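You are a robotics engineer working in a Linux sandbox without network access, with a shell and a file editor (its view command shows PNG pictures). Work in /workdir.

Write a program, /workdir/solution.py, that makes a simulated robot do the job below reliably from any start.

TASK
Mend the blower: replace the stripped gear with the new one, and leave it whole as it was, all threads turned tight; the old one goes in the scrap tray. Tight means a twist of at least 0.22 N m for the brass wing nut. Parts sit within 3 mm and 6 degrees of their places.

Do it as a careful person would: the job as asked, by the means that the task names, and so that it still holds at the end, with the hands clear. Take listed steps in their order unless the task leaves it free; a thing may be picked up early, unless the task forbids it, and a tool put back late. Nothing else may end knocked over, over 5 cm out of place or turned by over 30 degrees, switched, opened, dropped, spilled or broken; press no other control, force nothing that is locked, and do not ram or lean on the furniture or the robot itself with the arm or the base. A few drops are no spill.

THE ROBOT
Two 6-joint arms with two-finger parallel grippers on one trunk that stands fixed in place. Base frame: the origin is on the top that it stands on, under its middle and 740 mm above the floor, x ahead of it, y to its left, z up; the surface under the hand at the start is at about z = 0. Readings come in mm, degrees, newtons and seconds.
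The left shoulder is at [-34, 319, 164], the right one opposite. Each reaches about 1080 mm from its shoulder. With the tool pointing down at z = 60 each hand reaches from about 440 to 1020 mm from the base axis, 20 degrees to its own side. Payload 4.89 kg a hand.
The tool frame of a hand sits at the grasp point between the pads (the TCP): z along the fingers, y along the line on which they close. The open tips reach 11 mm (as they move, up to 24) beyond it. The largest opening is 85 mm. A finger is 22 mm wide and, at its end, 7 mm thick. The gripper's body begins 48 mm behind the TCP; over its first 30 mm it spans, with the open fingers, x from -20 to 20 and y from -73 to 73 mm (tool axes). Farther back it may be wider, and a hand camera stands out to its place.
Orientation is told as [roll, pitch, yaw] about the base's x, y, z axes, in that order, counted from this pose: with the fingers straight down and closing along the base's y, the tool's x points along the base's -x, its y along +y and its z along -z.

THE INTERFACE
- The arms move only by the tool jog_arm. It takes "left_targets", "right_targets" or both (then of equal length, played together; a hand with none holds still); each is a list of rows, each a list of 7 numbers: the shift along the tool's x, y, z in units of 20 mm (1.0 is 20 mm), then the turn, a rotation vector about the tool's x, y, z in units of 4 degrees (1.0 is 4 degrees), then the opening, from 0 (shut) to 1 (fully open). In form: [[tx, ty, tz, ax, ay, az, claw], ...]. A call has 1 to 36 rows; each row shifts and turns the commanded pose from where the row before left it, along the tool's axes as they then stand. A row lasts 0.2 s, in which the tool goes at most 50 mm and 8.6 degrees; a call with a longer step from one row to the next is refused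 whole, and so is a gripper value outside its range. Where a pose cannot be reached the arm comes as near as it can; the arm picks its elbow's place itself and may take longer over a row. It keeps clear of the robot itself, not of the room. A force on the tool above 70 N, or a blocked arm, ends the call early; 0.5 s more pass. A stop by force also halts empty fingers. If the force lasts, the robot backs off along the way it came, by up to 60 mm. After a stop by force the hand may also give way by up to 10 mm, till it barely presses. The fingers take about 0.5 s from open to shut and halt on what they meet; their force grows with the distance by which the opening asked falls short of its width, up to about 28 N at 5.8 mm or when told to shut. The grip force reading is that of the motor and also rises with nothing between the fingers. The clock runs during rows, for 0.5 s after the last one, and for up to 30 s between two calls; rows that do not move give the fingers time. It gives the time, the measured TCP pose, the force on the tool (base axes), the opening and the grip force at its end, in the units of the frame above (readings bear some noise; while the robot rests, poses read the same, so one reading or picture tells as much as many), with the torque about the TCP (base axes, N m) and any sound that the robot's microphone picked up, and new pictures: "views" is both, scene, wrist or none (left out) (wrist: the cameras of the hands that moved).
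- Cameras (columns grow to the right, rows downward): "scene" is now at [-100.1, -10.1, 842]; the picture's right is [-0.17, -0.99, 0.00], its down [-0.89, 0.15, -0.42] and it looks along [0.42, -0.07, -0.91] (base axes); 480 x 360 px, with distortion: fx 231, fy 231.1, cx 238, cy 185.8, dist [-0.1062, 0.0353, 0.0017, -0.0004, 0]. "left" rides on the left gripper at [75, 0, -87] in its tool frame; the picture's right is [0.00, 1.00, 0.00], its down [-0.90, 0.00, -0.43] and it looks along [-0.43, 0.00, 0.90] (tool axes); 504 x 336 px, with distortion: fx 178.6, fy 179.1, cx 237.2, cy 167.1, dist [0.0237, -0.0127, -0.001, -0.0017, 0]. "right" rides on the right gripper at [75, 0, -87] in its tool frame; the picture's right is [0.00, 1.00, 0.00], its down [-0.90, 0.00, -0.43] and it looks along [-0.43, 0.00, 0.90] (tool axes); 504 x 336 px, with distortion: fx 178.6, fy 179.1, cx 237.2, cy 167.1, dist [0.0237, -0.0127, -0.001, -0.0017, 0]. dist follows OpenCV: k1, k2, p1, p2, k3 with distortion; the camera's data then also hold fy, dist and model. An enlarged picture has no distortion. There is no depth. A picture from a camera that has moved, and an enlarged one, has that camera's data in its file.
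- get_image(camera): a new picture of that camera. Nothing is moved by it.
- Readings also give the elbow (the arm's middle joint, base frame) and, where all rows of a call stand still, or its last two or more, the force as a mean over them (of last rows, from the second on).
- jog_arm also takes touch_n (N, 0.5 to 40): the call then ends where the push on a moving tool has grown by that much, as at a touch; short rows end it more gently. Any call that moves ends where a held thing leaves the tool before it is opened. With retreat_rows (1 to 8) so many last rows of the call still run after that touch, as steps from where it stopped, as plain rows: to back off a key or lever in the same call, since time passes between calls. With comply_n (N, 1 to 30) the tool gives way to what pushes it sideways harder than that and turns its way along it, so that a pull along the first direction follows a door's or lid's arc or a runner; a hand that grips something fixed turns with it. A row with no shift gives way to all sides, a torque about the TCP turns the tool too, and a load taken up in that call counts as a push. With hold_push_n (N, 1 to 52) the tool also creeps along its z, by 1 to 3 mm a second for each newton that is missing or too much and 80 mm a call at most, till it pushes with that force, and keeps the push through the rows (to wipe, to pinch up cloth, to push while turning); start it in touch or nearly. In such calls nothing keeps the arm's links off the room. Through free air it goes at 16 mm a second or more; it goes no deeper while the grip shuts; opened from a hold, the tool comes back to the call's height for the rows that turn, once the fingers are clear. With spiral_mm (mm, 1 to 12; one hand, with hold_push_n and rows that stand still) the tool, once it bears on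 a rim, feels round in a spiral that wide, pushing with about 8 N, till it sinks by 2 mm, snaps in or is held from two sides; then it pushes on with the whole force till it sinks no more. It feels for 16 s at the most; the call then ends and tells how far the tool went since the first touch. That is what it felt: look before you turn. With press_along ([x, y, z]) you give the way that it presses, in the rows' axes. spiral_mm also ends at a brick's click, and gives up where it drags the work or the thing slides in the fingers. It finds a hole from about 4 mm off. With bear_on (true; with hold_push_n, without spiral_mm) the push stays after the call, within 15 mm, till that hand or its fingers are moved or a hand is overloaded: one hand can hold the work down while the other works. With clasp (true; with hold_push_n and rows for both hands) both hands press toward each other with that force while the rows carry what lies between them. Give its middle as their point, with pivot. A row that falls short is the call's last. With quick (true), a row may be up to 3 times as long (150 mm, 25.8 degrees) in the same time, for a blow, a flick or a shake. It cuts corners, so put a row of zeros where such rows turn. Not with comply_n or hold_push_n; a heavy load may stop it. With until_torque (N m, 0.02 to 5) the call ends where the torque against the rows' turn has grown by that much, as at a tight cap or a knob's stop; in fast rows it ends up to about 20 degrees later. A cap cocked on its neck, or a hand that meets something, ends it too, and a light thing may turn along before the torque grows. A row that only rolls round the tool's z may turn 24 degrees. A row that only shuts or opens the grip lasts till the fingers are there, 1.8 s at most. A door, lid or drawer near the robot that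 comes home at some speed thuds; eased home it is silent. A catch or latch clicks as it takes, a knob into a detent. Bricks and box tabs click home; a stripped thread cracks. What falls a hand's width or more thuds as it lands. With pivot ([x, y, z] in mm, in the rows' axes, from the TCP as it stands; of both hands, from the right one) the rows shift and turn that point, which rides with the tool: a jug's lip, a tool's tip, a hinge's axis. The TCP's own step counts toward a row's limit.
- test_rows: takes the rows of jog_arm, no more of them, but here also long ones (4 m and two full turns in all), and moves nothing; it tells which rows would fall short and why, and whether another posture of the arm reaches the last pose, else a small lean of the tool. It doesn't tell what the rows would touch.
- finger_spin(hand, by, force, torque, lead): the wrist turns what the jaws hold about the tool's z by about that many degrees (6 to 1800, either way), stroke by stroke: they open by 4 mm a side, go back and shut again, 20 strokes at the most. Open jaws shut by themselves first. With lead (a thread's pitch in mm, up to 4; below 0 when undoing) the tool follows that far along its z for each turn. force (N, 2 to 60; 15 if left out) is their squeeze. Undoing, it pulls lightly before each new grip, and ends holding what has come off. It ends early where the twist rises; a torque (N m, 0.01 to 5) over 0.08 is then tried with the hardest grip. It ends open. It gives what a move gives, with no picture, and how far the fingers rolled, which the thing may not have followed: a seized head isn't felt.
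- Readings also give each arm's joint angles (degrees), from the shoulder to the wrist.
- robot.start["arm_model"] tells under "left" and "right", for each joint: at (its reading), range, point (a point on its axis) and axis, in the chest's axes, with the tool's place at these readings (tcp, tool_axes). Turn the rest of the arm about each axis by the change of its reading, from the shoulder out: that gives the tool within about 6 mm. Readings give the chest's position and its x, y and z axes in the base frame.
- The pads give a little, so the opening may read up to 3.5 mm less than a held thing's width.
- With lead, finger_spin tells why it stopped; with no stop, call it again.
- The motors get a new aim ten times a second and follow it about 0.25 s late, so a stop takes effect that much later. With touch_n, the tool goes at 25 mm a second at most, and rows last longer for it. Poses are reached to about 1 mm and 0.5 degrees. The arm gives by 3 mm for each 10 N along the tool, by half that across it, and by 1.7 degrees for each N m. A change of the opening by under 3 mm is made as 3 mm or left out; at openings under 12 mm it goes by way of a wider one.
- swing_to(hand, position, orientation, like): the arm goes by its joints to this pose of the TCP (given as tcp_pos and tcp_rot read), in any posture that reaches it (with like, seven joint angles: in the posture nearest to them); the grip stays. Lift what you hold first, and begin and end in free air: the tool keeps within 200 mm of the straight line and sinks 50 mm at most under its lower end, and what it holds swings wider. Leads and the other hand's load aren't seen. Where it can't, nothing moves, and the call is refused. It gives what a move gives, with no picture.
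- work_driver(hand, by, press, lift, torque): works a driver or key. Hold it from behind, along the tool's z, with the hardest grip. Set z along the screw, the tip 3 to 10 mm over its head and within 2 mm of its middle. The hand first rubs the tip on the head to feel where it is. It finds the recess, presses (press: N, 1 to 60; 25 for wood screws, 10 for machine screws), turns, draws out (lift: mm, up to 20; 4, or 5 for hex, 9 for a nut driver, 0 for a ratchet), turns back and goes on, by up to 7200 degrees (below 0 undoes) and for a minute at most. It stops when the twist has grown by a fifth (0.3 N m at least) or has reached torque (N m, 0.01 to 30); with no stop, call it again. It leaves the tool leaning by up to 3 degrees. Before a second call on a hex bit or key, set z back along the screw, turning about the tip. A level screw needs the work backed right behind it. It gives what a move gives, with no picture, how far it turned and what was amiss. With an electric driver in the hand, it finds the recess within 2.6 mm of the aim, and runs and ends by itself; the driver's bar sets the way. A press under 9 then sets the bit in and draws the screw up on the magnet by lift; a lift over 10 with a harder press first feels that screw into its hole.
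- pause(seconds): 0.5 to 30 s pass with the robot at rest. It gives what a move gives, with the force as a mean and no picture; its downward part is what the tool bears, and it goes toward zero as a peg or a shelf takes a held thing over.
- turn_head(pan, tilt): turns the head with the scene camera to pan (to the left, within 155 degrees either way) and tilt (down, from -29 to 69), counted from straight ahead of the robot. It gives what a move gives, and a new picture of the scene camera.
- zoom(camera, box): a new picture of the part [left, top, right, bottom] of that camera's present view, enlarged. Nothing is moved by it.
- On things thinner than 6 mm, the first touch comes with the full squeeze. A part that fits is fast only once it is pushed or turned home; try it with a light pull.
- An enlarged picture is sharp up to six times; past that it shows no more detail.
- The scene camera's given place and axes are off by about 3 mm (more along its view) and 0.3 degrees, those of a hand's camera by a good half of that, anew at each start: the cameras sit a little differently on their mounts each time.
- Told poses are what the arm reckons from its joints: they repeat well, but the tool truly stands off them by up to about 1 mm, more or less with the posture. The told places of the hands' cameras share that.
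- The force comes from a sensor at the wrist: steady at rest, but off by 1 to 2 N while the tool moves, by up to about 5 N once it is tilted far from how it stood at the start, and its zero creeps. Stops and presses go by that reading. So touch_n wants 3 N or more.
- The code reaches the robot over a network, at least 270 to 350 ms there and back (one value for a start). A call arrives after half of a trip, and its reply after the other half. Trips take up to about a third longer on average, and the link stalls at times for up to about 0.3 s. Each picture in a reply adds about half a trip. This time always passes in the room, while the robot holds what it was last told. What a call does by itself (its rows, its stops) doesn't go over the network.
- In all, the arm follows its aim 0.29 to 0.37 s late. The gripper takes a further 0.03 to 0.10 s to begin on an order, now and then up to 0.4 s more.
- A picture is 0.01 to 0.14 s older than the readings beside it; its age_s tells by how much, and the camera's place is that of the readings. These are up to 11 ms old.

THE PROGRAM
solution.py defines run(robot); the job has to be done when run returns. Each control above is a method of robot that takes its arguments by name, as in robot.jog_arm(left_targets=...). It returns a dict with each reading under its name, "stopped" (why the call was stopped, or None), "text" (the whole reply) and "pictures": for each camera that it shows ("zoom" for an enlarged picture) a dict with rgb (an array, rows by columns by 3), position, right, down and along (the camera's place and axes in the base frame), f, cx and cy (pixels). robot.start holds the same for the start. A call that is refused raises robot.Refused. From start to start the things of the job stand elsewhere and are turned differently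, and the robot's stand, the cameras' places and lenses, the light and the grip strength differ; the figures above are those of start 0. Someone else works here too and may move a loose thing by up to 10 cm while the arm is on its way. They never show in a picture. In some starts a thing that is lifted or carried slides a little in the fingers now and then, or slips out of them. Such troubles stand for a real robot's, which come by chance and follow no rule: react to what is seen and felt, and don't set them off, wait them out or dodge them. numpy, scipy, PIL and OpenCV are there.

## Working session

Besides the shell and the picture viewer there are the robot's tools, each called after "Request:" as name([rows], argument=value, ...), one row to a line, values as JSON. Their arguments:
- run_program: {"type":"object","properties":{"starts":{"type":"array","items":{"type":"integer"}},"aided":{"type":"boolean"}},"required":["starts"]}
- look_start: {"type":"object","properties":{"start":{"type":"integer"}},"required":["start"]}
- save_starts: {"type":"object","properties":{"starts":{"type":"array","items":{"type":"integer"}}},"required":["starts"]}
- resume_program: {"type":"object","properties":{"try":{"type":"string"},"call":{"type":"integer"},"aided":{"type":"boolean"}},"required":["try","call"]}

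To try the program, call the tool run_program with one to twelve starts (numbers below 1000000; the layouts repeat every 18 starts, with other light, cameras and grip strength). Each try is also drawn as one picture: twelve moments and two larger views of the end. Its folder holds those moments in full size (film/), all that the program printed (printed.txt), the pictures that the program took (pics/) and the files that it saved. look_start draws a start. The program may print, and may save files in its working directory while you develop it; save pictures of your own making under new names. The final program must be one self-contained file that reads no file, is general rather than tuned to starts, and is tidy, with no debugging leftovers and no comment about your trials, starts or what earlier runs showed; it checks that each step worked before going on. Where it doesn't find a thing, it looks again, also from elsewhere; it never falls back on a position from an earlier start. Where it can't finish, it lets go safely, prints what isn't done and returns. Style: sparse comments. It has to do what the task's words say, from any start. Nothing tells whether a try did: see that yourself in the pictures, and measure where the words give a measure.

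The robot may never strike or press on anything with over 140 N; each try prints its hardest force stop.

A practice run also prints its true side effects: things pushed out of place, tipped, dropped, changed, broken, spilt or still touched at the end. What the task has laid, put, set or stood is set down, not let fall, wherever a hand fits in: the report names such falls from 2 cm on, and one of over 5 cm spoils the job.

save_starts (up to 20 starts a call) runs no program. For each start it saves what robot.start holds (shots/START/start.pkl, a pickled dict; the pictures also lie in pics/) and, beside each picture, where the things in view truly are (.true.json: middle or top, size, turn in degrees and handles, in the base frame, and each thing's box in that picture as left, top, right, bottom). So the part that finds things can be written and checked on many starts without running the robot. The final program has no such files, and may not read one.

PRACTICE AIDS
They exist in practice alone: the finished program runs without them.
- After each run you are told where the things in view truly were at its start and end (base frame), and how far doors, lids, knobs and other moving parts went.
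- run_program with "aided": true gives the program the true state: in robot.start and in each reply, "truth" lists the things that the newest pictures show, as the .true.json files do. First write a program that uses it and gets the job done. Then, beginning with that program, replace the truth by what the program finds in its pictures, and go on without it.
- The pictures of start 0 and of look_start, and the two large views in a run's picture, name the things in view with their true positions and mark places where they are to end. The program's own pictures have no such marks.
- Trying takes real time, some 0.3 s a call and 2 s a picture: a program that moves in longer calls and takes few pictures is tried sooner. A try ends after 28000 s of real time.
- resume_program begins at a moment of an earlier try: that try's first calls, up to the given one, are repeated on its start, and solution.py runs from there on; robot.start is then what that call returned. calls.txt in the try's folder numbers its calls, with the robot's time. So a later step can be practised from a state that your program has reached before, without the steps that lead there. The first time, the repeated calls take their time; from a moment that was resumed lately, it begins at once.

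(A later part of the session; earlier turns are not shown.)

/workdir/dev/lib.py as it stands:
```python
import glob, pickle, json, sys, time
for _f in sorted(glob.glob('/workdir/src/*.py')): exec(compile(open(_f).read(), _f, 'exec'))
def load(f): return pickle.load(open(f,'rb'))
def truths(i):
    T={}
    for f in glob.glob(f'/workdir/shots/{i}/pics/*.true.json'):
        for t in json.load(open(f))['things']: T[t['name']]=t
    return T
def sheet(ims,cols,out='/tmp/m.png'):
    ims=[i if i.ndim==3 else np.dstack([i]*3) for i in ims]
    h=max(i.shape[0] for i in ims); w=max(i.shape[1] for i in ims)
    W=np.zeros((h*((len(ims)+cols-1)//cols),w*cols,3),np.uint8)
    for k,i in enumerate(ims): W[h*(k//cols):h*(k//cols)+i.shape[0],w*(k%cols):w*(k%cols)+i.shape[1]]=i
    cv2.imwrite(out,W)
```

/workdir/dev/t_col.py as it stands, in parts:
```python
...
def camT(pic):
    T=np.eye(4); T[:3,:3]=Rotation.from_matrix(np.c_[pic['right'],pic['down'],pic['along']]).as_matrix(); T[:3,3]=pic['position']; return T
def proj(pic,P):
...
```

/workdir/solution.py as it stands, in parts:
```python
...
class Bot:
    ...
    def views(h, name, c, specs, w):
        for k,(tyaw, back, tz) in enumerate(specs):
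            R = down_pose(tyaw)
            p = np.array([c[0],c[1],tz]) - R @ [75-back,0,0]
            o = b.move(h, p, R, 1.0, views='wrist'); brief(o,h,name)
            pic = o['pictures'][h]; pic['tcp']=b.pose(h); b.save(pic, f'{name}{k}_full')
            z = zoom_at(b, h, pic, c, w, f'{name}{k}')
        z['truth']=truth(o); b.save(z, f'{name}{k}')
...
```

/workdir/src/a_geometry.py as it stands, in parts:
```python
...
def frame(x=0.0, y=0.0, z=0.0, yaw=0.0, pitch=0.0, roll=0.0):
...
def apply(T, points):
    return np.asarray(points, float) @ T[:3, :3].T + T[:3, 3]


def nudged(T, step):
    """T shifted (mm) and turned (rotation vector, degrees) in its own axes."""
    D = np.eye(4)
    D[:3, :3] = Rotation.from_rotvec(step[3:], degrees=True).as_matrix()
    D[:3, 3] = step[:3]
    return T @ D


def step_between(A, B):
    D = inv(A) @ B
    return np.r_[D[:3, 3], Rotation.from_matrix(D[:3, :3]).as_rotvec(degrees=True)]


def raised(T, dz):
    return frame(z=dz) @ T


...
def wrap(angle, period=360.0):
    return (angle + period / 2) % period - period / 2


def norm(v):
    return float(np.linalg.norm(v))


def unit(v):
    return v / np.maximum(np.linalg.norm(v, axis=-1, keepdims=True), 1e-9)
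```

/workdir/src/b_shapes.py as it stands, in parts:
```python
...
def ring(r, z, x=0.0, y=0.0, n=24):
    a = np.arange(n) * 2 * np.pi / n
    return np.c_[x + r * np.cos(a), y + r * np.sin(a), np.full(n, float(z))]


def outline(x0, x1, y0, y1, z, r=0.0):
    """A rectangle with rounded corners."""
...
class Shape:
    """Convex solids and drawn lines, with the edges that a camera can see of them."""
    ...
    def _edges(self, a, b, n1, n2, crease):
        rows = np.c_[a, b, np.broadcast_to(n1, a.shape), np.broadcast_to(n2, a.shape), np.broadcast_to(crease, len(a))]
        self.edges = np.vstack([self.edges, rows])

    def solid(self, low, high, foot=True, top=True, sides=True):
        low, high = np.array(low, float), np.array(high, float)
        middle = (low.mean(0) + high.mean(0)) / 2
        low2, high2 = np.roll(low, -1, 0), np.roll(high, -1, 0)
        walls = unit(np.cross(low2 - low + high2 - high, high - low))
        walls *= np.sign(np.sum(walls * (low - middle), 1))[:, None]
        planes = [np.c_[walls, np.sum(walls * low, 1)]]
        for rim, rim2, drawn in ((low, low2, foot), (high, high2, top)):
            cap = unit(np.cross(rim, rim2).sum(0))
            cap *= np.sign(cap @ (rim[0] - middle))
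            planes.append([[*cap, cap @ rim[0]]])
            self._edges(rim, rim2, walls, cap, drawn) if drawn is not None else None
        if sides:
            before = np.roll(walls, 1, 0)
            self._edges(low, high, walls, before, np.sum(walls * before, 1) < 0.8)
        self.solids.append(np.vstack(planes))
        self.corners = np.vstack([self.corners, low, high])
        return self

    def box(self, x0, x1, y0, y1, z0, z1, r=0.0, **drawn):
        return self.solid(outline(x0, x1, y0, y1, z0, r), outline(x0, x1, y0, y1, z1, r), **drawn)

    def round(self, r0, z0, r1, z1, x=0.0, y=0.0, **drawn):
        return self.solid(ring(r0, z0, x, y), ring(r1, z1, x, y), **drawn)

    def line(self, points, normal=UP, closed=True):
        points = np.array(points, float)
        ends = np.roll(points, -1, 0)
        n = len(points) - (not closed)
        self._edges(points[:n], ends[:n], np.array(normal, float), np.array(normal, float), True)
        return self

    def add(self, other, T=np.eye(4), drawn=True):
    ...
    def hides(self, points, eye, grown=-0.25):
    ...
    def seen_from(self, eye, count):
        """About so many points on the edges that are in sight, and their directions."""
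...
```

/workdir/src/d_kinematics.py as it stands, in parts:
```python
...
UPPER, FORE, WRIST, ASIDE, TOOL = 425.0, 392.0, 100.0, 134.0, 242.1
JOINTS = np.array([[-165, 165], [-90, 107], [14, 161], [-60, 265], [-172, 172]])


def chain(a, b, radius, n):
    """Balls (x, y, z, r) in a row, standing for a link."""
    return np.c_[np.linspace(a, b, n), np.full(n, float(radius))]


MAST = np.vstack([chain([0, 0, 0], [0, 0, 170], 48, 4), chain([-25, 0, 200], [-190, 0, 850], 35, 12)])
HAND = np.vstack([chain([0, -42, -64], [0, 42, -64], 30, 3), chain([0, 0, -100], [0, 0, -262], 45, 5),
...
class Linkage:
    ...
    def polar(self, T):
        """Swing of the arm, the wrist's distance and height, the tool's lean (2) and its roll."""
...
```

View /tmp/m.png

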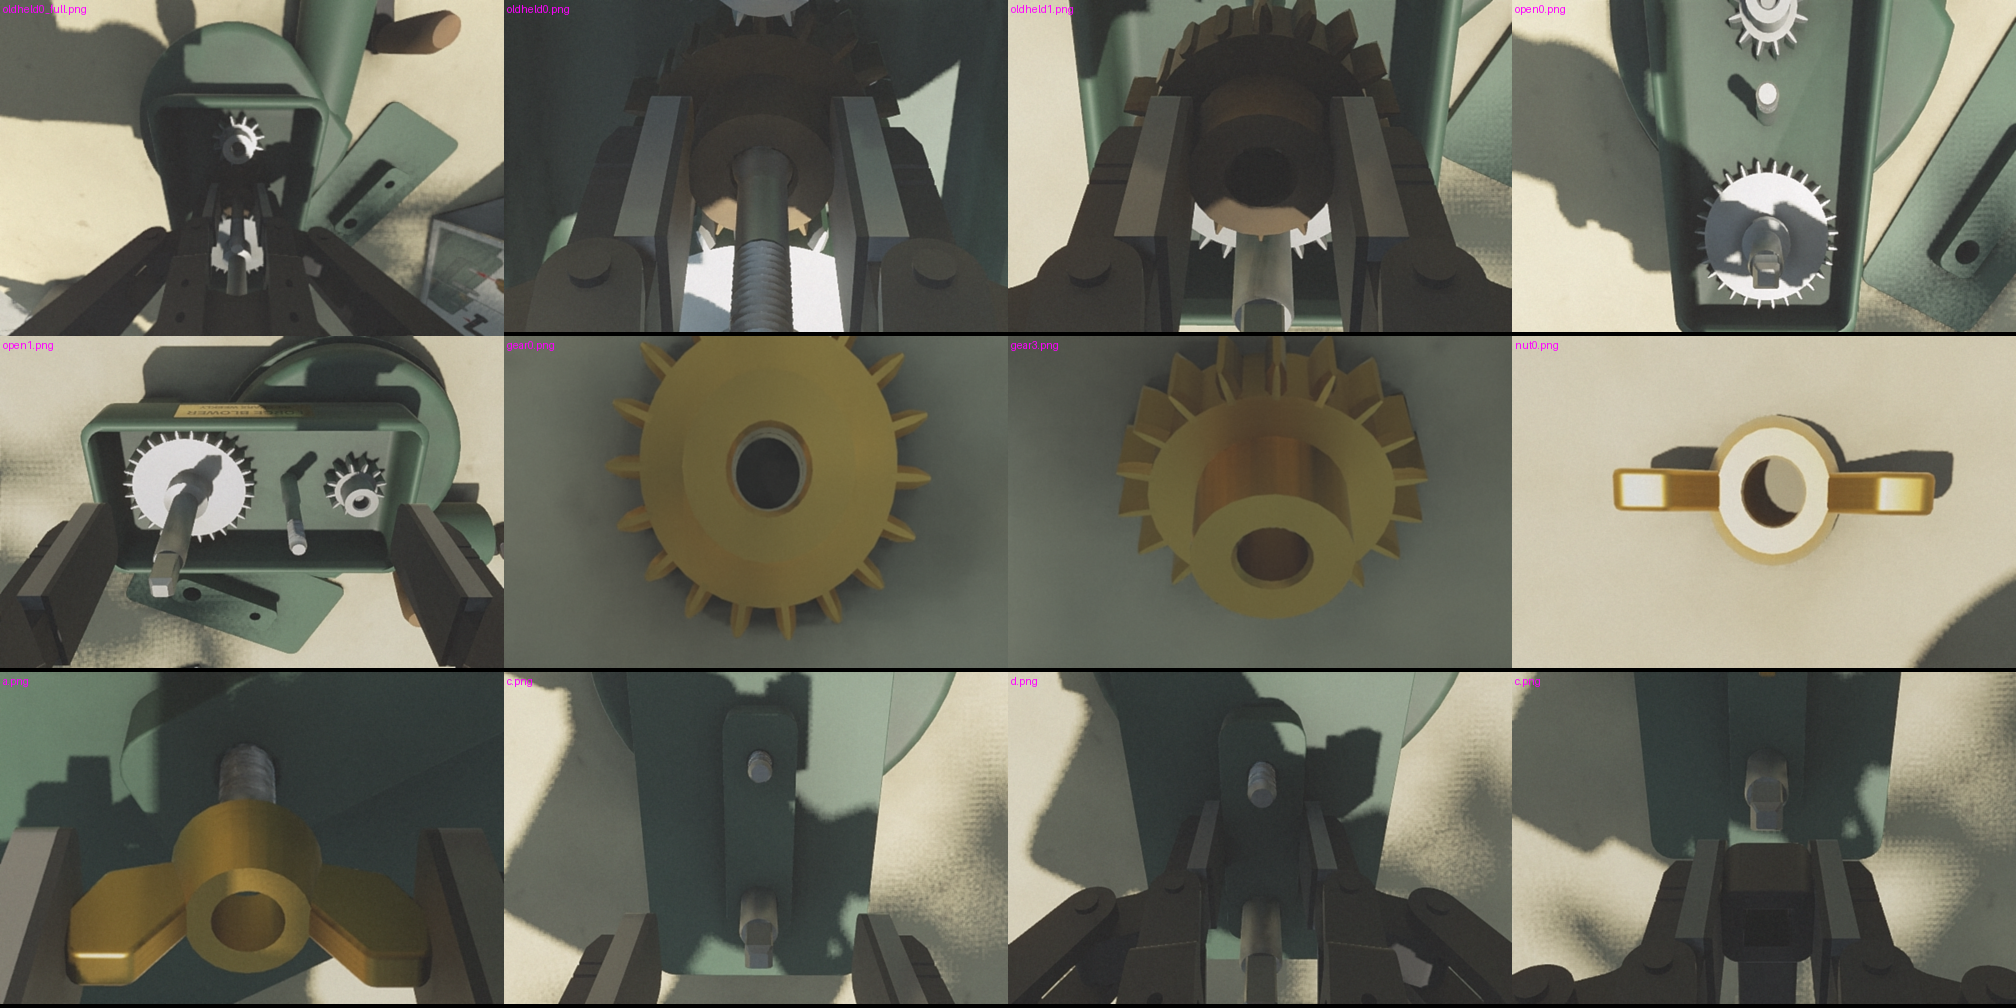

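```bash
cd /workdir && cat > src/c_parts.py <<'EOF'


# ---------------------------------------------------------------- the things of the job
# The blower's frame stands on the table under the stud, with x toward the crank's shaft.

SHAFT, PINION = 57.5, -37.5


def toothed(count, disc, tip, z0, z1, half):
    shape = Shape().round(disc, z0, disc, z1, foot=False, sides=False)
    side = np.array([[disc - 0.3, half], [tip - 2.2, 0.85 * half], [tip, 0.45]])
    plan = np.vstack([side * [1, -1], side[::-1]])
    tooth = Shape().solid(np.c_[plan, np.full(6, z0)], np.c_[plan, np.full(6, z1 - 1.2)], foot=False)
    for k in range(count):
        shape.add(tooth, frame(yaw=360 / count * k))
    return shape


def gear_shape():
    return toothed(18, 19.65, 24.73, 1, 12, 1.7).round(12.03, 12, 12.03, 25).line(ring(5.1, 25))


def cover_shape():
    shape = Shape().box(-66, 106, -48, 48, 0, 4, 9, foot=False).box(-16.9, 72.6, -12.9, 12.9, 4, 20, 6.7)
    return shape.line(ring(4.6, 20)).line(ring(7.5, 20, SHAFT))


def nut_shape():
    x, z = np.array([[7, 2.5], [17.2, 6.2], [19.95, 12.7], [19.95, 21.2], [13.9, 21.2], [7, 13.6]]).T
    wing = Shape().solid(np.c_[x, np.full(6, -2.3), z], np.c_[x, np.full(6, 2.3), z])
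    return Shape().round(9.7, 0, 7.57, 12.4).line(ring(4.2, 12.4)).add(wing).add(wing, frame(yaw=180))


def crank_shape():
    shape = Shape().box(-9.9, 9.9, -9.9, 9.9, 0, 17.65, 3.9).line(outline(-5.1, 5.1, -5.1, 5.1, 17.65))
    shape.box(9, 91.3, -6.8, 6.8, 8.85, 13.1)
    return shape.round(9.7, 13.1, 11.3, 53, 83.4, top=False).round(11.3, 53, 8.1, 62, 83.4, foot=None)


def tray_shape():
    return Shape().line(outline(-65, 65, -50, 50, 23.2, 8)).line(outline(-61, 61, -46, 46, 23.2, 5))


def housing_shape(covered):
    shape = Shape().box(SHAFT - 4.46, SHAFT + 4.46, -4.46, 4.46, 124.6, 139.5, foot=None, top=False)
    shape.line(outline(SHAFT - 3.15, SHAFT + 3.15, -3.15, 3.15, 140.7)).round(6.9, 75, 6.9, 124.6, SHAFT, foot=None)
    shape.round(4, 53, 4, 114.5, foot=None, top=False).line(ring(3.15, 116))
    if not covered:
        walls = Shape().box(-65, -60, -42, 42, 52, 81).box(100, 105, -42, 42, 52, 81)
        walls.box(-60, 100, -47, -42, 52, 81).box(-60, 100, 42, 47, 52, 81)
        shape.add(walls, drawn=False).line(outline(-64.9, 104.9, -47.3, 47.3, 82, 8.2))
        shape.round(12.2, 66, 12.2, 75.2, SHAFT).round(9.05, 66, 9.05, 79, PINION).line(ring(4.4, 79, PINION))
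    return shape


def fan_shape():
    mouth = ring(23, 0)[:, [2, 0, 1]] + [-143, 64.4, 23.3]
    shape = Shape().round(71, 0, 71, 45, -33.6, -3.3, foot=False, top=False, sides=False)
    return shape.solid(mouth, mouth + [103, 0, 0], top=None)


def gripper_shape(gap):
    """What the gripper hides from its camera, in the tool's frame."""
    tip = 11 + 57.15 * (np.sqrt(1 - ((gap / 2 - 5.2) / 57.15) ** 2) - 0.757)
    finger = Shape().box(-11, 11, gap / 2, gap / 2 + 7, tip - 38, tip)
    finger.solid(outline(-8, 8, gap / 2 + 5, gap / 2 + 14, tip - 15), outline(-14, 14, gap / 2 + 2, gap / 2 + 24, tip - 44))
    finger.solid(outline(-20, 20, gap / 2 + 2, gap / 2 + 30, tip - 40), outline(-20, 20, 5, 73, -64))
    return Shape().box(-38, 38, -42, 42, -140, -56).add(finger).add(finger, frame(yaw=180))


class Thing:
    """Something that stands on the table; boxes (x0, x1, y0, y1, z0, z1) enclose it."""

    def __init__(self, name, shape, boxes, period=360):
        self.name, self.shape, self.period = name, shape, period
        self.boxes = np.array(boxes, float)
        self.rest = np.eye(4)
        self.pose = None

    def distance(self, balls):
        local = apply(inv(self.pose), balls[:, :3])[:, None]
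        outside = np.maximum(self.boxes[:, 0::2] - local, local - self.boxes[:, 1::2])
        return float((np.linalg.norm(np.maximum(outside, 0), axis=2).min(1) - balls[:, 3]).min())

    def corners(self):
        return np.array([c for box in self.boxes for c in itertools.product(box[:2], box[2:4], box[4:])])

    def middle(self):
        corners = self.corners()
        return (corners.min(0) + corners.max(0)) / 2


class Part(Thing):
    """A part of the blower: where it sits, how far it is drawn off, and where it is gripped."""

    def __init__(self, name, shape, boxes, period, seat, draw, grip, width, opening, turns, balls, rest=np.eye(4)):
        super().__init__(name, shape, boxes, period)
        self.seat, self.draw, self.rest = seat, draw, rest
        self.grip, self.width, self.opening, self.turns, self.balls = grip, width, opening, turns, balls

    def grasp(self, turn, lean=0.0):
        """The tool's pose in the part's frame."""
        return frame(*self.grip, yaw=turn, pitch=lean) @ FLIP


def chain(a, b, radius, n):
    """Balls (x, y, z, r) in a row, standing for something long."""
    return np.c_[np.linspace(a, b, n), np.full(n, float(radius))]


def make_gear(name):
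    return Part(name, gear_shape(), [[-23, 23, -23, 23, 0, 25]], 20, seat=frame(z=54), draw=62, grip=(0, 0, 38),
                width=24, opening=42, turns=range(0, 360, 20), balls=np.c_[ring(14, 12, n=6), np.full(6, 12)])


def make_cover():
    balls = np.vstack([chain([-52, y, 8], [92, y, 8], 18, 6) for y in (-32, 32)])
    return Part('cover', cover_shape(), [[-66, 106, -48, 48, 0, 4], [-17, 73, -13, 13, 4, 20]], 360, seat=frame(z=82),
                draw=59, grip=(24, 0, 34.5), width=26, opening=47, turns=(0, 180), balls=balls)


def make_nut():
    return Part('wing nut', nut_shape(), [[-21, 21, -9, 9, 0, 21]], 180, seat=frame(z=102), draw=14, grip=(0, 0, 27),
                width=41.6, opening=60, turns=(90, 270), balls=chain([-12, 0, 11], [12, 0, 11], 11, 2))


def make_crank():
    balls = np.vstack([chain([0, 0, 11], [84, 0, 11], 12, 6), chain([84, 0, 30], [84, 0, 52], 13, 2)])
    return Part('crank', crank_shape(), [[-10, 92, -10, 10, 0, 18], [72, 95, -12, 12, 0, 62]], 360,
                seat=frame(SHAFT, 0, 124.7), draw=16, grip=(0, 0, 24.5), width=19.9, opening=44, turns=(0, 180),
                balls=balls, rest=frame(z=0.8, pitch=5.3))
EOF
python3 - <<'EOF'
s=open('/workdir/src/d_kinematics.py').read()
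a=s.index("def chain("); b=s.index("MAST =")
s=s[:a].rstrip()+"\n"+s[b:]
s=s.replace("chain([-25, 0, 200], [-190, 0, 850], 35, 12)])","chain([-25, 0, 200], [-190, 0, 850], 35, 12),\n                  chain([-110, -30, 850], [-110, 30, 850], 60, 2)])")
s=s.replace("[14, 161]","[20, 161]")
open('/workdir/src/d_kinematics.py','w').write(s)
EOF
cat > src/e_vision.py <<'EOF'


# ---------------------------------------------------------------- finding shapes in pictures

class Picture:
    """A picture with its camera. mount is the camera's correction, shared by all its pictures."""

    def __init__(self, data, mount=np.zeros(6), screen=None):
        self.rgb, self.mount, self.screen = data['rgb'], mount, screen
        self.told = frame(*data['position'])
        self.told[:3, :3] = Rotation.from_matrix(np.c_[data['right'], data['down'], data['along']]).as_matrix()
        self.focal = np.array([data['f'], data.get('fy', data['f'])])
        self.centre = np.array([data['cx'], data['cy']])
        self.lens = data.get('dist', [0] * 5)
        self.size = np.array(self.rgb.shape[1::-1])
        log = np.log(self.rgb.astype(np.float32) + 15)
        layers = [log.mean(2), 1.5 * (log[..., 0] - log[..., 1]), 1.2 * (log[..., 2] - log[..., 1])]
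        self.layers = cv2.GaussianBlur(np.dstack(layers), (0, 0), 0.9)

    @property
    def eye(self):
        return nudged(self.told, self.mount)

    def pixels(self, points, eye=None):
        local = apply(inv(self.eye if eye is None else eye), points)
        x, y = (np.clip(local[..., k] / np.maximum(local[..., 2], 1.0), -2.0, 2.0) for k in (0, 1))
        k1, k2, p1, p2 = self.lens[:4]
        r2 = x * x + y * y
        radial = 1 + k1 * r2 + k2 * r2 * r2
        bent = np.stack([x * radial + 2 * p1 * x * y + p2 * (r2 + 2 * x * x),
                         y * radial + p1 * (r2 + 2 * y * y) + 2 * p2 * x * y], -1)
        return bent * self.focal + self.centre

    def shows(self, pixels, border=4):
        return np.all((pixels > border) & (pixels < self.size - 1 - border), axis=-1)

    def scale(self, point):
        """Pixels to a millimetre there."""
        return self.focal[0] / max(apply(inv(self.eye), point)[2], 1.0)

    def trace(self, shape, pose, count, screened=True):
        """Points (in the shape's frame) on the edges in sight, with their pixels and the edges' normals."""
        eye = self.eye[:3, 3]
        points, along = shape.seen_from(apply(inv(pose), eye), count)
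        pixels = self.pixels(apply(pose, points))
        tangent = unit(self.pixels(apply(pose, points + 0.1 * along)) - pixels)
        keep = np.ones(len(points), bool)
        if screened:
            keep = self.shows(pixels)
            if self.screen is not None:
                keep &= ~self.screen.hides(apply(pose, points), eye, grown=1.2)
        return points[keep], pixels[keep], tangent[keep] @ [[0, -1], [1, 0]]

    def crossings(self, pixels, normals, reach):
        """Where edges lie along the normals, and how plain they are (0 to 1)."""
        steps = np.arange(-reach - 2, reach + 3)
        line = pixels[:, None] + normals[:, None] * steps[None, :, None]
        profile = 0
        for aside in (-2, 0, 2):
            at = (line + aside * (normals @ [[0, 1], [-1, 0]])[:, None]).astype(np.float32)
            profile = profile + cv2.remap(self.layers, at, None, cv2.INTER_LINEAR, borderMode=cv2.BORDER_REPLICATE)
        slope = np.linalg.norm(profile[:, 2:] - profile[:, :-2], axis=2) / 6
        a, b, c = slope[:, :-2], slope[:, 1:-1], slope[:, 2:]
        peak = (b > a) & (b >= c)
        return steps[2:-2] + peak * 0.5 * (a - c) / np.minimum(a - 2 * b + c, -1e-9), peak * plainness(b)

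    def edge_maps(self, spread):
        """For each of eight directions, how much nearer an edge is than in the surroundings."""
        dx, dy = (cv2.Sobel(self.layers, cv2.CV_32F, *order, ksize=3) / 8 for order in ((1, 0), (0, 1)))
        xx, yy, xy = (dx * dx).sum(2), (dy * dy).sum(2), (dx * dy).sum(2)
        angle, slope = 0.5 * np.arctan2(2 * xy, xx - yy), np.sqrt(xx + yy)
        u, v = np.meshgrid(*(np.arange(n, dtype=np.float32) for n in self.size))
        edge = plainness(slope)
        for side in (-1, 1):
            edge *= slope >= cv2.remap(slope, u + side * np.cos(angle), v + side * np.sin(angle), cv2.INTER_LINEAR)
        maps = []
        for k in range(8):
            one = (edge * np.cos(angle - k * np.pi / 8) ** 12).astype(np.float32)
            near = np.minimum(cv2.GaussianBlur(one, (0, 0), spread) * 2.5 * spread, 1)
            maps.append(near - 0.7 * cv2.GaussianBlur(near, (0, 0), 3 * spread + 4))
        return np.array(maps)


def plainness(slope):
    return slope ** 2 / (slope ** 2 + 0.015 ** 2) * np.minimum(1, (slope / 0.06) ** 0.3)


def evidence(pictures, shape, pose):
    """The share of the shape's edges that the pictures show at this pose, beyond what chance gives."""
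    found = []
    for picture in pictures:
        _, pixels, normals = picture.trace(shape, pose, 400)
        if len(pixels) >= 25:
            slack = max(1.0, 0.3 * picture.scale(pose[:3, 3]))
            offsets, weights = picture.crossings(pixels, normals, int(9 * slack))
            hits = [(weights * np.exp(-0.5 * (offsets / slack - k) ** 2)).max(1) for k in (0, -7, -4, 4, 7)]
            found.append(hits[0] - np.mean(hits[1:], axis=0))
    return float(np.concatenate(found).mean()) if found else 0.0


def fit(pictures, shape, pose, doubt, start=2.0, about=np.eye(4), mount_doubt=None):
    """Lay the shape's edges onto those in the pictures.

    doubt: how far (3 mm, 3 degrees) the pose may be off, along the axes of about (in the shape's frame).
    start: how far (mm) the edges may be off at first. With mount_doubt the camera's mount is found too.
    """
    spread = np.r_[doubt, mount_doubt if mount_doubt is not None else []]
    mount, first = pictures[0].mount, pictures[0].mount.copy()
    prior, x = np.diag(1 / spread ** 2), np.zeros(len(spread))

    def placed(values):
        return nudged(pose @ about, values[:6]) @ inv(about)

    def project(picture, points, values):
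        eye = nudged(picture.told, first + values[6:]) if mount_doubt is not None else None
        return picture.pixels(apply(placed(values), points), eye)

    scale = np.mean([p.scale(pose[:3, 3]) for p in pictures])
    last = max(1.1, 0.22 * scale)
    for slack in np.r_[np.geomspace(np.clip(start * scale, 2 * last, 14), last, 7), last]:
        slopes, offsets, weights = [], [], []
        for picture in pictures:
            points, pixels, normals = picture.trace(shape, placed(x), 450)
            if len(points) < 10:
                continue
            moved = [project(picture, points, x + 0.01 * e) - pixels for e in np.eye(len(x))]
            slopes.append(np.sum(np.array(moved) * normals, 2).T / 0.01)
            offset, weight = picture.crossings(pixels, normals, int(3 * slack) + 1)
            offsets.append(offset)
            weights.append(weight)
        if not slopes:
            break
        J, offsets, weights = np.vstack(slopes), np.vstack(offsets), np.vstack(weights)
        step = np.zeros(len(x))
        for _ in range(6):
            share = weights * np.exp(-0.5 * ((offsets - (J @ step)[:, None]) / slack) ** 2)
            total = share.sum(1)
            aim = (share * offsets).sum(1) / np.maximum(total, 1e-9)
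            JW = J.T * (total / (total + 0.15) * np.minimum(share.max(1) + 0.2, 1)) / (4 * slack ** 2)
            step = np.linalg.solve(JW @ J + prior, JW @ aim - prior @ x)
        x = x + step
        if mount_doubt is not None:
            mount[:] = first + x[6:]
    return placed(x)


ON_TABLE = np.array([8, 8, 0.3, 0.1, 0.1, 10])


def grid(centre, reach, step):
    axis = np.arange(-int(reach / step), int(reach / step) + 1) * step
    spots = np.stack(np.meshgrid(axis, axis), -1).reshape(-1, 2)
    return spots[np.linalg.norm(spots, axis=1) <= reach + 1e-6] + np.asarray(centre)[:2]


def search(picture, shape, spots, step, yaws, rest=np.eye(4), tries=4):
    """The pose on the table that the picture bears out best, and its evidence."""
    middle = np.r_[spots.mean(0), shape.corners[:, 2].max(initial=20)]
    maps = picture.edge_maps(max(1.2, 0.6 * step * picture.scale(middle)))
    shifts = np.c_[spots, np.zeros(len(spots))]
    patch = np.unique(np.round((spots - middle[:2]) / 90), axis=0, return_inverse=True)[1].ravel()
    scores = np.zeros((len(yaws), len(spots)))
    for (i, yaw), k in itertools.product(enumerate(yaws), range(patch.max() + 1)):
        centre = shifts[patch == k].mean(0)
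        pose = frame(*centre, yaw) @ rest
        points, _, normals = picture.trace(shape, pose, 160, screened=False)
        pixels = picture.pixels(apply(pose, points) - centre + shifts[patch == k][:, None])
        inside = picture.shows(pixels, 1)
        u, v = (np.round(pixels).astype(int) * inside[..., None]).transpose(2, 0, 1)
        turn = np.round(np.arctan2(normals[:, 1], normals[:, 0]) / np.pi * 8).astype(int) % 8
        scores[i, patch == k] = (maps[turn, v, u] * inside).sum(1) / max(len(points), 1)
    found = []
    for _ in range(tries):
        i, k = np.unravel_index(scores.argmax(), scores.shape)
        pose = fit([picture], shape, frame(*spots[k], 0, yaws[i]) @ rest, ON_TABLE, 0.7 * step, about=inv(rest))
        found.append((evidence([picture], shape, pose), pose))
        alike = np.abs(wrap(np.asarray(yaws) - yaws[i])) < 15
        scores[np.ix_(alike, np.linalg.norm(spots - spots[k], axis=1) < 2.5 * step)] = -1
    return max(found, key=lambda f: f[0])[::-1]
EOF
cat >> dev/lib.py <<'EOF'
def overlay(p,items,up=1,gamma=0.65):
    im=cv2.resize((255*(p.rgb/max(np.percentile(p.rgb,99.5),1)).clip(0,1)**gamma).astype(np.uint8)[...,::-1],None,fx=up,fy=up,interpolation=cv2.INTER_CUBIC)
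    for shape,T in items:
        _,uv,_=p.trace(shape,T,700)
        for u,v in (uv+0.5)*up-0.5: cv2.circle(im,(int(round(u)),int(round(v))),1 if up>1 else 0,(255,0,255),-1)
    return im
def label(im,t):
    im=np.ascontiguousarray(im); cv2.putText(im,t,(4,16),0,0.5,(0,255,255),1); return im
EOF
cat > dev/t_fing.py <<'EOF'
from lib import *
L=lambda n: load(f'/workdir/runs/{n}.pkl')
ims=[]
mL=np.array([0.5,-0.4,2.2,-.15,-.2,-.15]); mR=np.array([-1.1,2.55,4.6,.1,.03,.15])
for n,gap,m in [('008_start8/oldheld0_full',23.9,mL),('008_start8/oldheld1',23.9,mL),('008_start8/open1',85,mL),('006_start8/a',41.6,mL),('006_start8/d',26,mL),('008_start8/high_r',85,mR)]:
    d=L(n); T=np.eye(4); T[:3,3],T[:3,:3]=d['tcp']; p=Picture(d,m)
    ims.append(overlay(p,[(gripper_shape(gap),T)],1))
sheet(ims,3)
EOF
cd dev && python3 t_fing.py
```

```text
Traceback (most recent call last):
  File "/workdir/dev/t_fing.py", line 6, in <module>
    d=L(n); T=np.eye(4); T[:3,3],T[:3,:3]=d['tcp']; p=Picture(d,m)
                                          ~^^^^^^^
KeyError: 'tcp'
```

View /tmp/m.png

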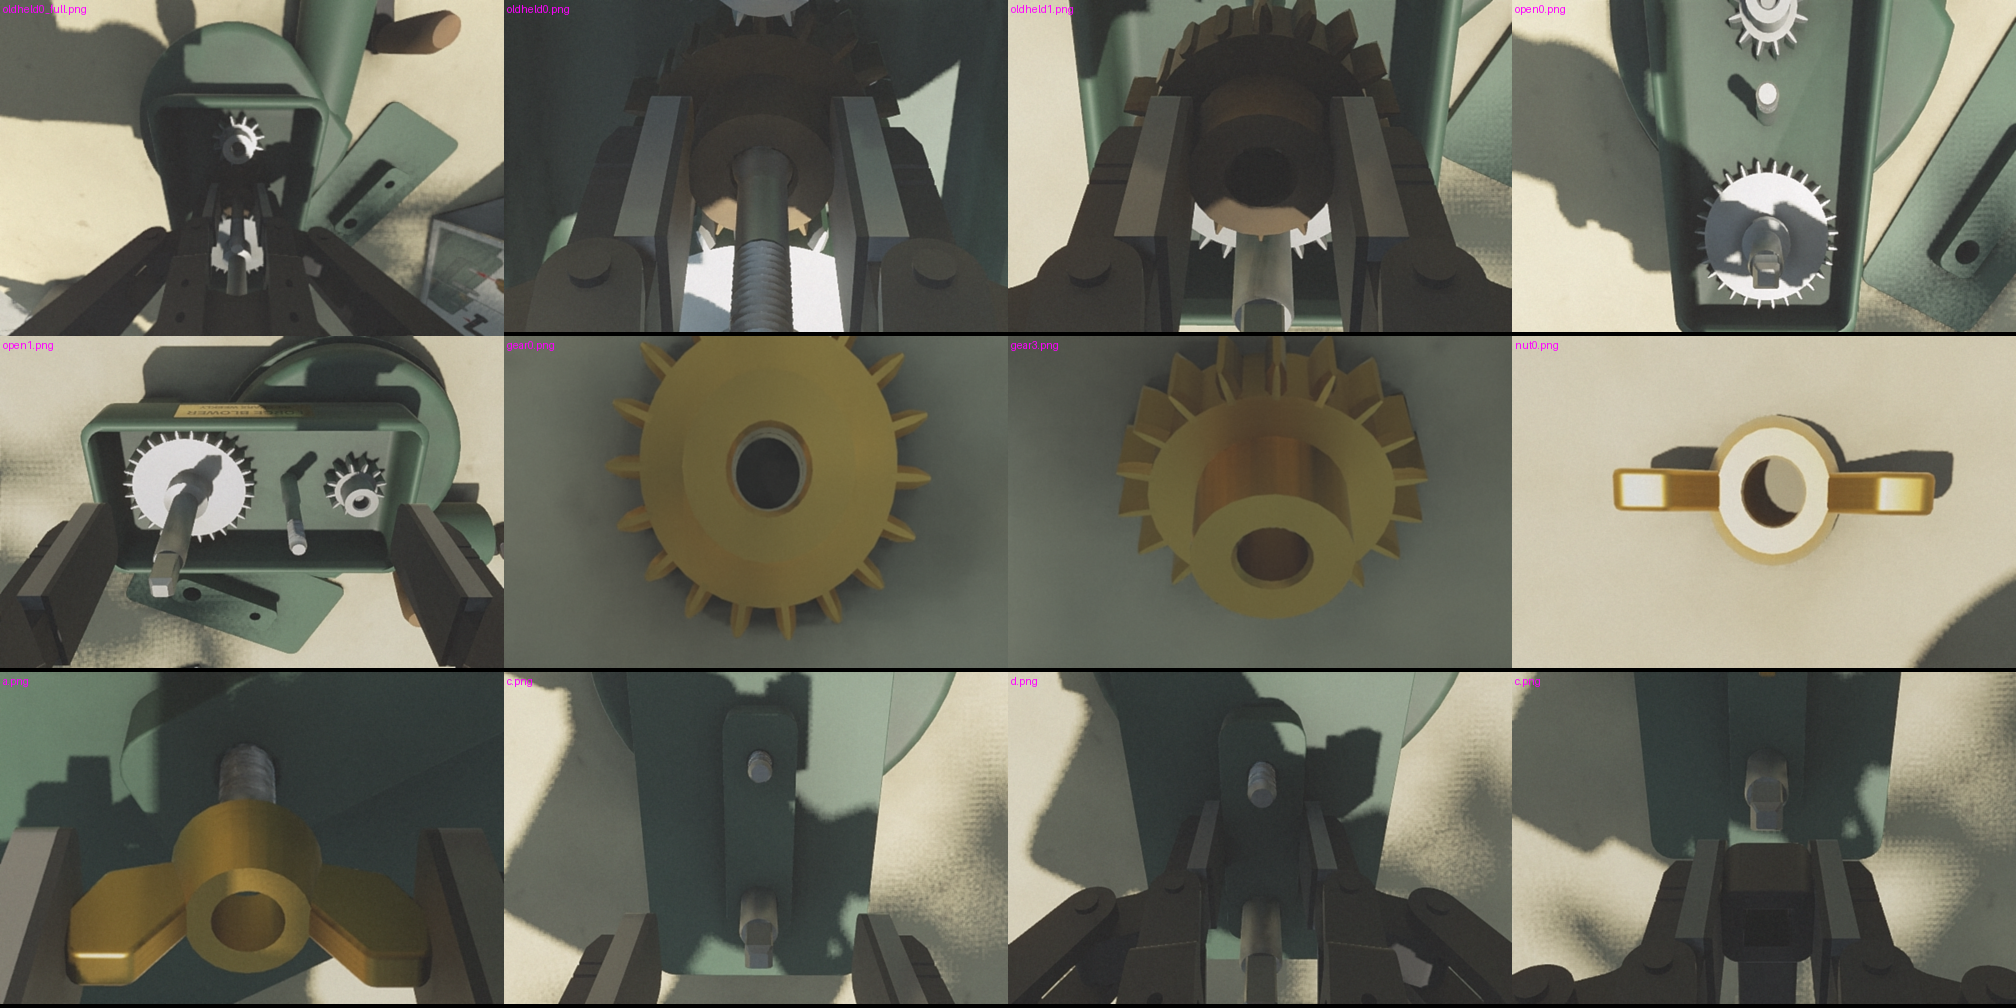

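```bash
cd /workdir && python3 - <<'EOF'
s=open('src/c_parts.py').read()
s=s.replace('''def gripper_shape(gap):
    """What the gripper hides from its camera, in the tool's frame."""
    tip = 11 + 57.15 * (np.sqrt(1 - ((gap / 2 - 5.2) / 57.15) ** 2) - 0.757)
''','''def fingertip(gap):
    """How far the tips reach beyond the TCP."""
    return 11 + 57.15 * (np.sqrt(1 - ((gap / 2 - 5.2) / 57.15) ** 2) - 0.757)


def gripper_shape(gap):
    """What the gripper hides from its camera, in the tool's frame."""
    tip = fingertip(gap)
''')
s=s.replace('''        return frame(*self.grip, yaw=turn, pitch=lean) @ FLIP
''','''        tips = raised(frame(*self.grip, yaw=turn, pitch=lean), 11 * abs(np.sin(np.radians(lean))))
        return tips @ FLIP @ frame(z=-fingertip(self.width))
''')
s=s.replace("grip=(0, 0, 38)","grip=(0, 0, 14)").replace("grip=(24, 0, 34.5)","grip=(24, 0, 6.5)").replace("grip=(0, 0, 27)","grip=(0, 0, 4.5)").replace("grip=(0, 0, 24.5)","grip=(0, 0, 2.5)")
open('src/c_parts.py','w').write(s)
s=open('dev/t_fing.py').read()
s=s.replace("T[:3,3],T[:3,:3]=d['tcp']; p=Picture(d,m)","p=Picture(d,m); T=p.told@inv(CAM)")
s=s.replace("ims=[]","ims=[]\nCAM=frame(75,0,-87); CAM[:3,:3]=np.array([[0, 1, 0], [-0.9023, 0, -0.4312], [-0.4312, 0, 0.9023]]).T")
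open('dev/t_fing.py','w').write(s)
EOF
cd dev && python3 t_fing.py; python3 -c "
from lib import *
print([fingertip(g) for g in (0,20,26,41.6,60,85)])"
```

```text
[np.float64(24.65038789640454), np.float64(24.685518448367937), np.float64(24.352664386240733), np.float64(22.717105328130238), np.float64(19.226113800879506), np.float64(11.0367860226228)]
```

View /tmp/m.png

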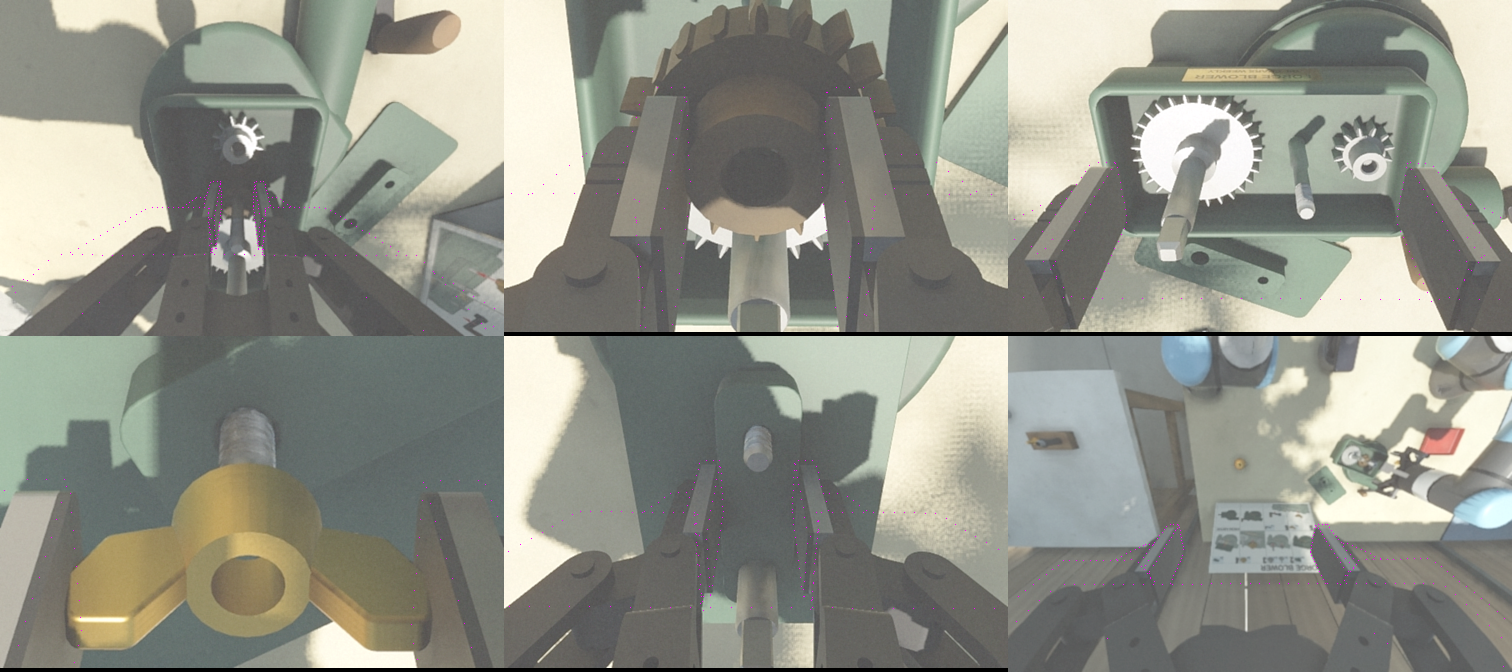

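```bash
cd /workdir && df -h . | tail -1 && python3 - <<'EOF'
s=open('src/c_parts.py').read()
s=s.replace("finger.solid(outline(-20, 20, gap / 2 + 2, gap / 2 + 30, tip - 40), outline(-20, 20, 5, 73, -64))","finger.solid(outline(-14, 14, gap / 2 + 2, gap / 2 + 30, tip - 42), outline(-20, 20, 5, 73, -70))")
s=s.replace("Shape().box(-38, 38, -42, 42, -140, -56)","Shape().box(-38, 38, -42, 42, -140, -62)")
open('src/c_parts.py','w').write(s)
s=open('src/e_vision.py').read()
s=s.replace('''def fit(pictures, shape, pose, doubt, start=2.0, about=np.eye(4), mount_doubt=None):
    """Lay the shape's edges onto those in the pictures.
''','''def fit(views, pose, doubt, start=2.0, about=np.eye(4), mount_doubt=None):
    """Lay the shapes' edges onto those in the pictures; views are pairs of a picture and a shape.
''')
s=s.replace("mount, first = pictures[0].mount, pictures[0].mount.copy()","mount, first = views[0][0].mount, views[0][0].mount.copy()")
s=s.replace("np.mean([p.scale(pose[:3, 3]) for p in pictures])","np.mean([p.scale(apply(pose, s.corners.mean(0))) for p, s in views])")
s=s.replace('''        for picture in pictures:
            points, pixels, normals = picture.trace(shape, placed(x), 450)''','''        for picture, shape in views:
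            points, pixels, normals = picture.trace(shape, placed(x), 450)''')
s=s.replace("fit([picture], shape, frame(","fit([(picture, shape)], frame(").replace("evidence([picture], shape, pose)","evidence(picture, shape, pose)")
a=s.index("def evidence("); b=s.index("def fit(")
s=s[:a]+'''def evidence(picture, shape, pose):
    """The share of the shape's edges that the picture shows at this pose, beyond what chance gives."""
    _, pixels, normals = picture.trace(shape, pose, 400)
    if len(pixels) < 40:
        return 0.0
    slack = max(1.0, 0.3 * picture.scale(apply(pose, shape.corners.mean(0))))
    offsets, weights = picture.crossings(pixels, normals, int(9 * slack))
    hits = [(weights * np.exp(-0.5 * (offsets / slack - k) ** 2)).max(1).mean() for k in (0, -7, -4, 4, 7)]
    return float(hits[0] - np.mean(hits[1:]))


'''+s[b:]
s=s.replace("shape.corners[:, 2].max(initial=20)","shape.corners[:, 2].mean()")
open('src/e_vision.py','w').write(s)
s=open('src/b_shapes.py').read()
s=s.replace('''np.array(normal, float), np.array(normal, float), True)
''','''np.array(normal, float), np.array(normal, float), True)
        self.corners = np.vstack([self.corners, points])
''')
s=s.replace("            self._edges(rim, rim2, walls, cap, drawn) if drawn is not None else None","            if drawn is not None:\n                self._edges(rim, rim2, walls, cap, drawn)")
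open('src/b_shapes.py','w').write(s)
EOF
cat > src/f_arm.py <<'EOF'


# ---------------------------------------------------------------- talking to the robot

class Stuck(Exception):
    """A step can't be done as planned."""


class Link:
    """Makes the robot's calls and keeps the newest readings."""

    def __init__(self, robot):
        self.robot, self.readings = robot, robot.start

    def __call__(self, control, **arguments):
        try:
            reply = getattr(self.robot, control)(**arguments)
        except self.robot.Refused as refusal:
            raise Stuck(f'{control} was refused: {refusal}')
        if 'left_tcp_pos' in reply:
            self.readings = reply
        return reply

    def zoom(self, camera, whole, points, margin, screen=None):
        """An enlarged picture of the points, given the camera's whole view."""
        pixels = whole.pixels(points)
        pad = margin * whole.scale(np.mean(points, axis=0))
        low, high = np.clip(pixels.min(0) - pad, 0, whole.size), np.clip(pixels.max(0) + pad, 0, whole.size)
        size = whole.size * np.clip(np.max((high - low) / whole.size), 1 / 6, 0.8)
        corner = np.clip((low + high - size) / 2, 0, whole.size - size)
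        reply = self('zoom', camera=camera, box=[int(v) for v in (*corner, *(corner + size))])
        return Picture(reply['pictures']['zoom'], whole.mount, screen)


class Arm(Linkage):
    PARK = np.array([45.0, 100, 763, 0, 0, 0])

    def __init__(self, name, link):
        start = link.readings
        super().__init__(np.add(start['arm_model'][name]['point'][0], start['chest position']))
        self.name, self.link = name, link
        self.opening = 85.0
        self.held, self.hold = None, None
        self.camera = Picture(start['pictures'][name], np.zeros(6))
        self.bracket = inv(self.at) @ self.camera.told
        self.views = []

    def reading(self, what):
        return np.array(self.link.readings[f'{self.name}_{what}'], float)

    @property
    def at(self):
        return frame(*self.reading('tcp_pos'), *self.reading('tcp_rot')[::-1]) @ FLIP

    @property
    def gap(self):
        return float(self.reading('finger_gap'))

    @property
    def parked(self):
        return norm(self.polar(self.at)[:3] - self.PARK[:3]) < 15

    def row(self, step=np.zeros(6)):
        return [*(float(v) for v in np.asarray(step) / [20, 20, 20, 4, 4, 4]), self.opening / 85]

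    def steps(self, way, pace, turn=8.0):
        """Poses along a way (of polar places), at most pace mm and turn degrees apart."""
        poses = [self.pose(way[0])]
        for a, b in zip(way, way[1:]):
            probe = [self.pose(a + (b - a) * t) for t in np.linspace(0, 1, 9)]
            moves = np.array([step_between(p, q) for p, q in zip(probe, probe[1:])])
            longest = np.linalg.norm(moves.reshape(-1, 2, 3), axis=2).max(0) * 8
            count = int(np.ceil(max(longest[0] / pace, longest[1] / turn) - 1e-3))
            poses += [self.pose(a + (b - a) * (k + 1) / count) for k in range(count)]
        return poses

    def rows(self, way, pace, turn=8.0):
        poses = self.steps(way, pace, turn)
        return [self.row(step_between(a, b)) for a, b in zip(poses, poses[1:])] or [self.row()]

    def jog(self, rows, **options):
        """Run the rows; tells why they stopped early, if they did."""
        for first in range(0, len(rows), 36):
            reply = self.link('jog_arm', **{f'{self.name}_targets': rows[first:first + 36]}, **options)
            if reply['stopped']:
                return reply['stopped']
            if 'out of reach' in reply['text']:
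                raise Stuck(f'the {self.name} hand fell short')
        return None

    def can(self, way):
        for pace in (60, 120, 240):
            rows = self.rows(way, pace, pace / 4)
            if len(rows) <= 36:
                return 'fall short' not in self.link('test_rows', **{f'{self.name}_targets': rows})['text']
        return False

    def move(self, *goals, pace=30.0, turn=6.0, **options):
        return self.jog(self.rows([self.polar(T) for T in (self.at, *goals)], pace, turn), **options)

    def settle(self, goal, within=0.35):
        for _ in range(3):
            off = step_between(self.at, goal)
            if norm(off[:3]) < within and norm(off[3:]) < within:
                break
            self.move(goal, pace=max(1.0, norm(off[:3]) / 5), turn=max(1.0, norm(off[3:]) / 5))

    def grip(self, opening):
        self.opening = opening
        self.jog([self.row()])

    def rest(self):
        """The force on the tool, standing still."""
        self.jog([self.row()] * 2)
        return self.reading('ft_force')

    def look(self, points, margin):
        self.camera.told = self.at @ self.bracket
        screen = Shape().add(gripper_shape(self.gap), self.at)
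        return self.link.zoom(self.name, self.camera, points, margin, screen)
EOF
cat > dev/harness.py <<'EOF'


# ================= dev harness
import pickle as _pk, time as _time, os as _os, traceback as _tb
_real_run = run
class _Rec:
    def __init__(s, robot):
        s.robot, s.Refused, s.log, s.past, s.n = robot, robot.Refused, [], [], 0
        s.start = robot.start
        if REPLAY:
            old = _pk.load(open(REPLAY[0], 'rb')); s.start = old[0][2]; s.past = old[1:REPLAY[1] + 1]
        s.log.append(('start', {}, s.start))
    def __getattr__(s, name):
        def call(**k):
            s.n += 1
            if s.past:
                n0, k0, r = s.past.pop(0)
                assert n0 == name, ('replay diverged', s.n, n0, name)
                s.log.append((n0, k0, r))
            else:
                try: r = getattr(s.robot, name)(**k)
                except s.Refused as e: r = e
                s.log.append((name, k, r if isinstance(r, dict) else str(r)))
            if not isinstance(r, dict): raise s.Refused(str(r))
            return r
        return call
import builtins as _b
_rec = None
def print(*a, **k):
    t = next((e[2]['time'] for e in _rec.log[::-1] if isinstance(e[2], dict) and 'time' in e[2]), 0) if _rec else 0
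    _b.print(f'[{_rec.n if _rec else 0} {t:.0f}s]', *a, **k)
def run(robot):
    global _rec
    np.set_printoptions(precision=2, suppress=True, linewidth=200)
    _rec = _Rec(robot); t0 = _time.time()
    try: _real_run(_rec)
    except Exception: _tb.print_exc(); _b.print(_tb.format_exc())
    finally:
        for _, _, r in _rec.log:
            if isinstance(r, dict):
                for p in (r.get('pictures') or {}).values():
                    if isinstance(p.get('rgb'), np.ndarray): p['png'] = cv2.imencode('.png', p.pop('rgb'))[1].tobytes()
        _pk.dump(_rec.log, open('log.pkl', 'wb'))
        print('real', round(_time.time() - t0), 'cpu', round(_time.process_time()))
_load0 = _pk.load
def _inflate(log):
    for _, _, r in log:
        if isinstance(r, dict):
            for p in (r.get('pictures') or {}).values():
                if 'png' in p: p['rgb'] = cv2.imdecode(np.frombuffer(p.pop('png'), np.uint8), 1)
    return log
EOF
sed -i "s/old = _pk.load(open(REPLAY\[0\], 'rb'))/old = _inflate(_pk.load(open(REPLAY[0], 'rb')))/; /^_load0/d" dev/harness.py
cat > dev/build.py <<'EOF'
"""build.py [final | dev] [extra.py] [log.pkl N]"""
import glob, sys, re
a=sys.argv[1:]
src=''.join(open(f).read() for f in sorted(glob.glob('/workdir/src/*.py')))
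if a[0]=='final':
    src=''.join(l for l in src.splitlines(True) if not l.rstrip().endswith('#dbg'))
else:
    rest=a[1:]
    if rest and rest[0].endswith('.py'): src+='\n\n'+open(rest.pop(0)).read()
    src+='\nREPLAY = %r\n'%((rest[0],int(rest[1])) if rest else None,)+open('/workdir/dev/harness.py').read()
open('/workdir/solution.py','w').write(src)
compile(src,'solution.py','exec'); print(len(src.splitlines()),'lines')
EOF
cat > dev/x_survey.py <<'EOF'
def run(robot):
    import os
    try: print('files', os.getcwd(), os.listdir('/workdir')[:5], len(open('/workdir/dev/lib.py').read()))
    except Exception as e: print('no file access', e)
    link=Link(robot); arms=[Arm(n,link) for n in ('left','right')]
    for a in arms:
        q=a.polar(a.at); way=[q,q+[0,0,80,0,0,0],a.PARK]
        print(a.name,a.can(way),a.jog(a.rows(way,45)),a.polar(a.at),a.parked)
    r=link('turn_head',pan=0,tilt=66)
    whole=Picture(r['pictures']['scene'])
    for y in (300,-300): link.zoom('scene',whole,np.array([[0,y-300,0],[0,y+300,0],[600,y-300,0],[600,y+300,0]]),0)
    T={t['name']:t for t in (r['truth']['things'] if isinstance(r['truth'],dict) else r['truth'])}
    for n,m in (('brass wing nut',200),('new gear',60),('scrap tray',110)):
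        if n in T: link.zoom('scene',whole,np.array([T[n].get('centre') or T[n]['top']],float),m)
EOF
python3 dev/build.py dev dev/x_survey.py
```

```text
/dev/vda        252G  1.7G   80G   3% /
750 lines
```

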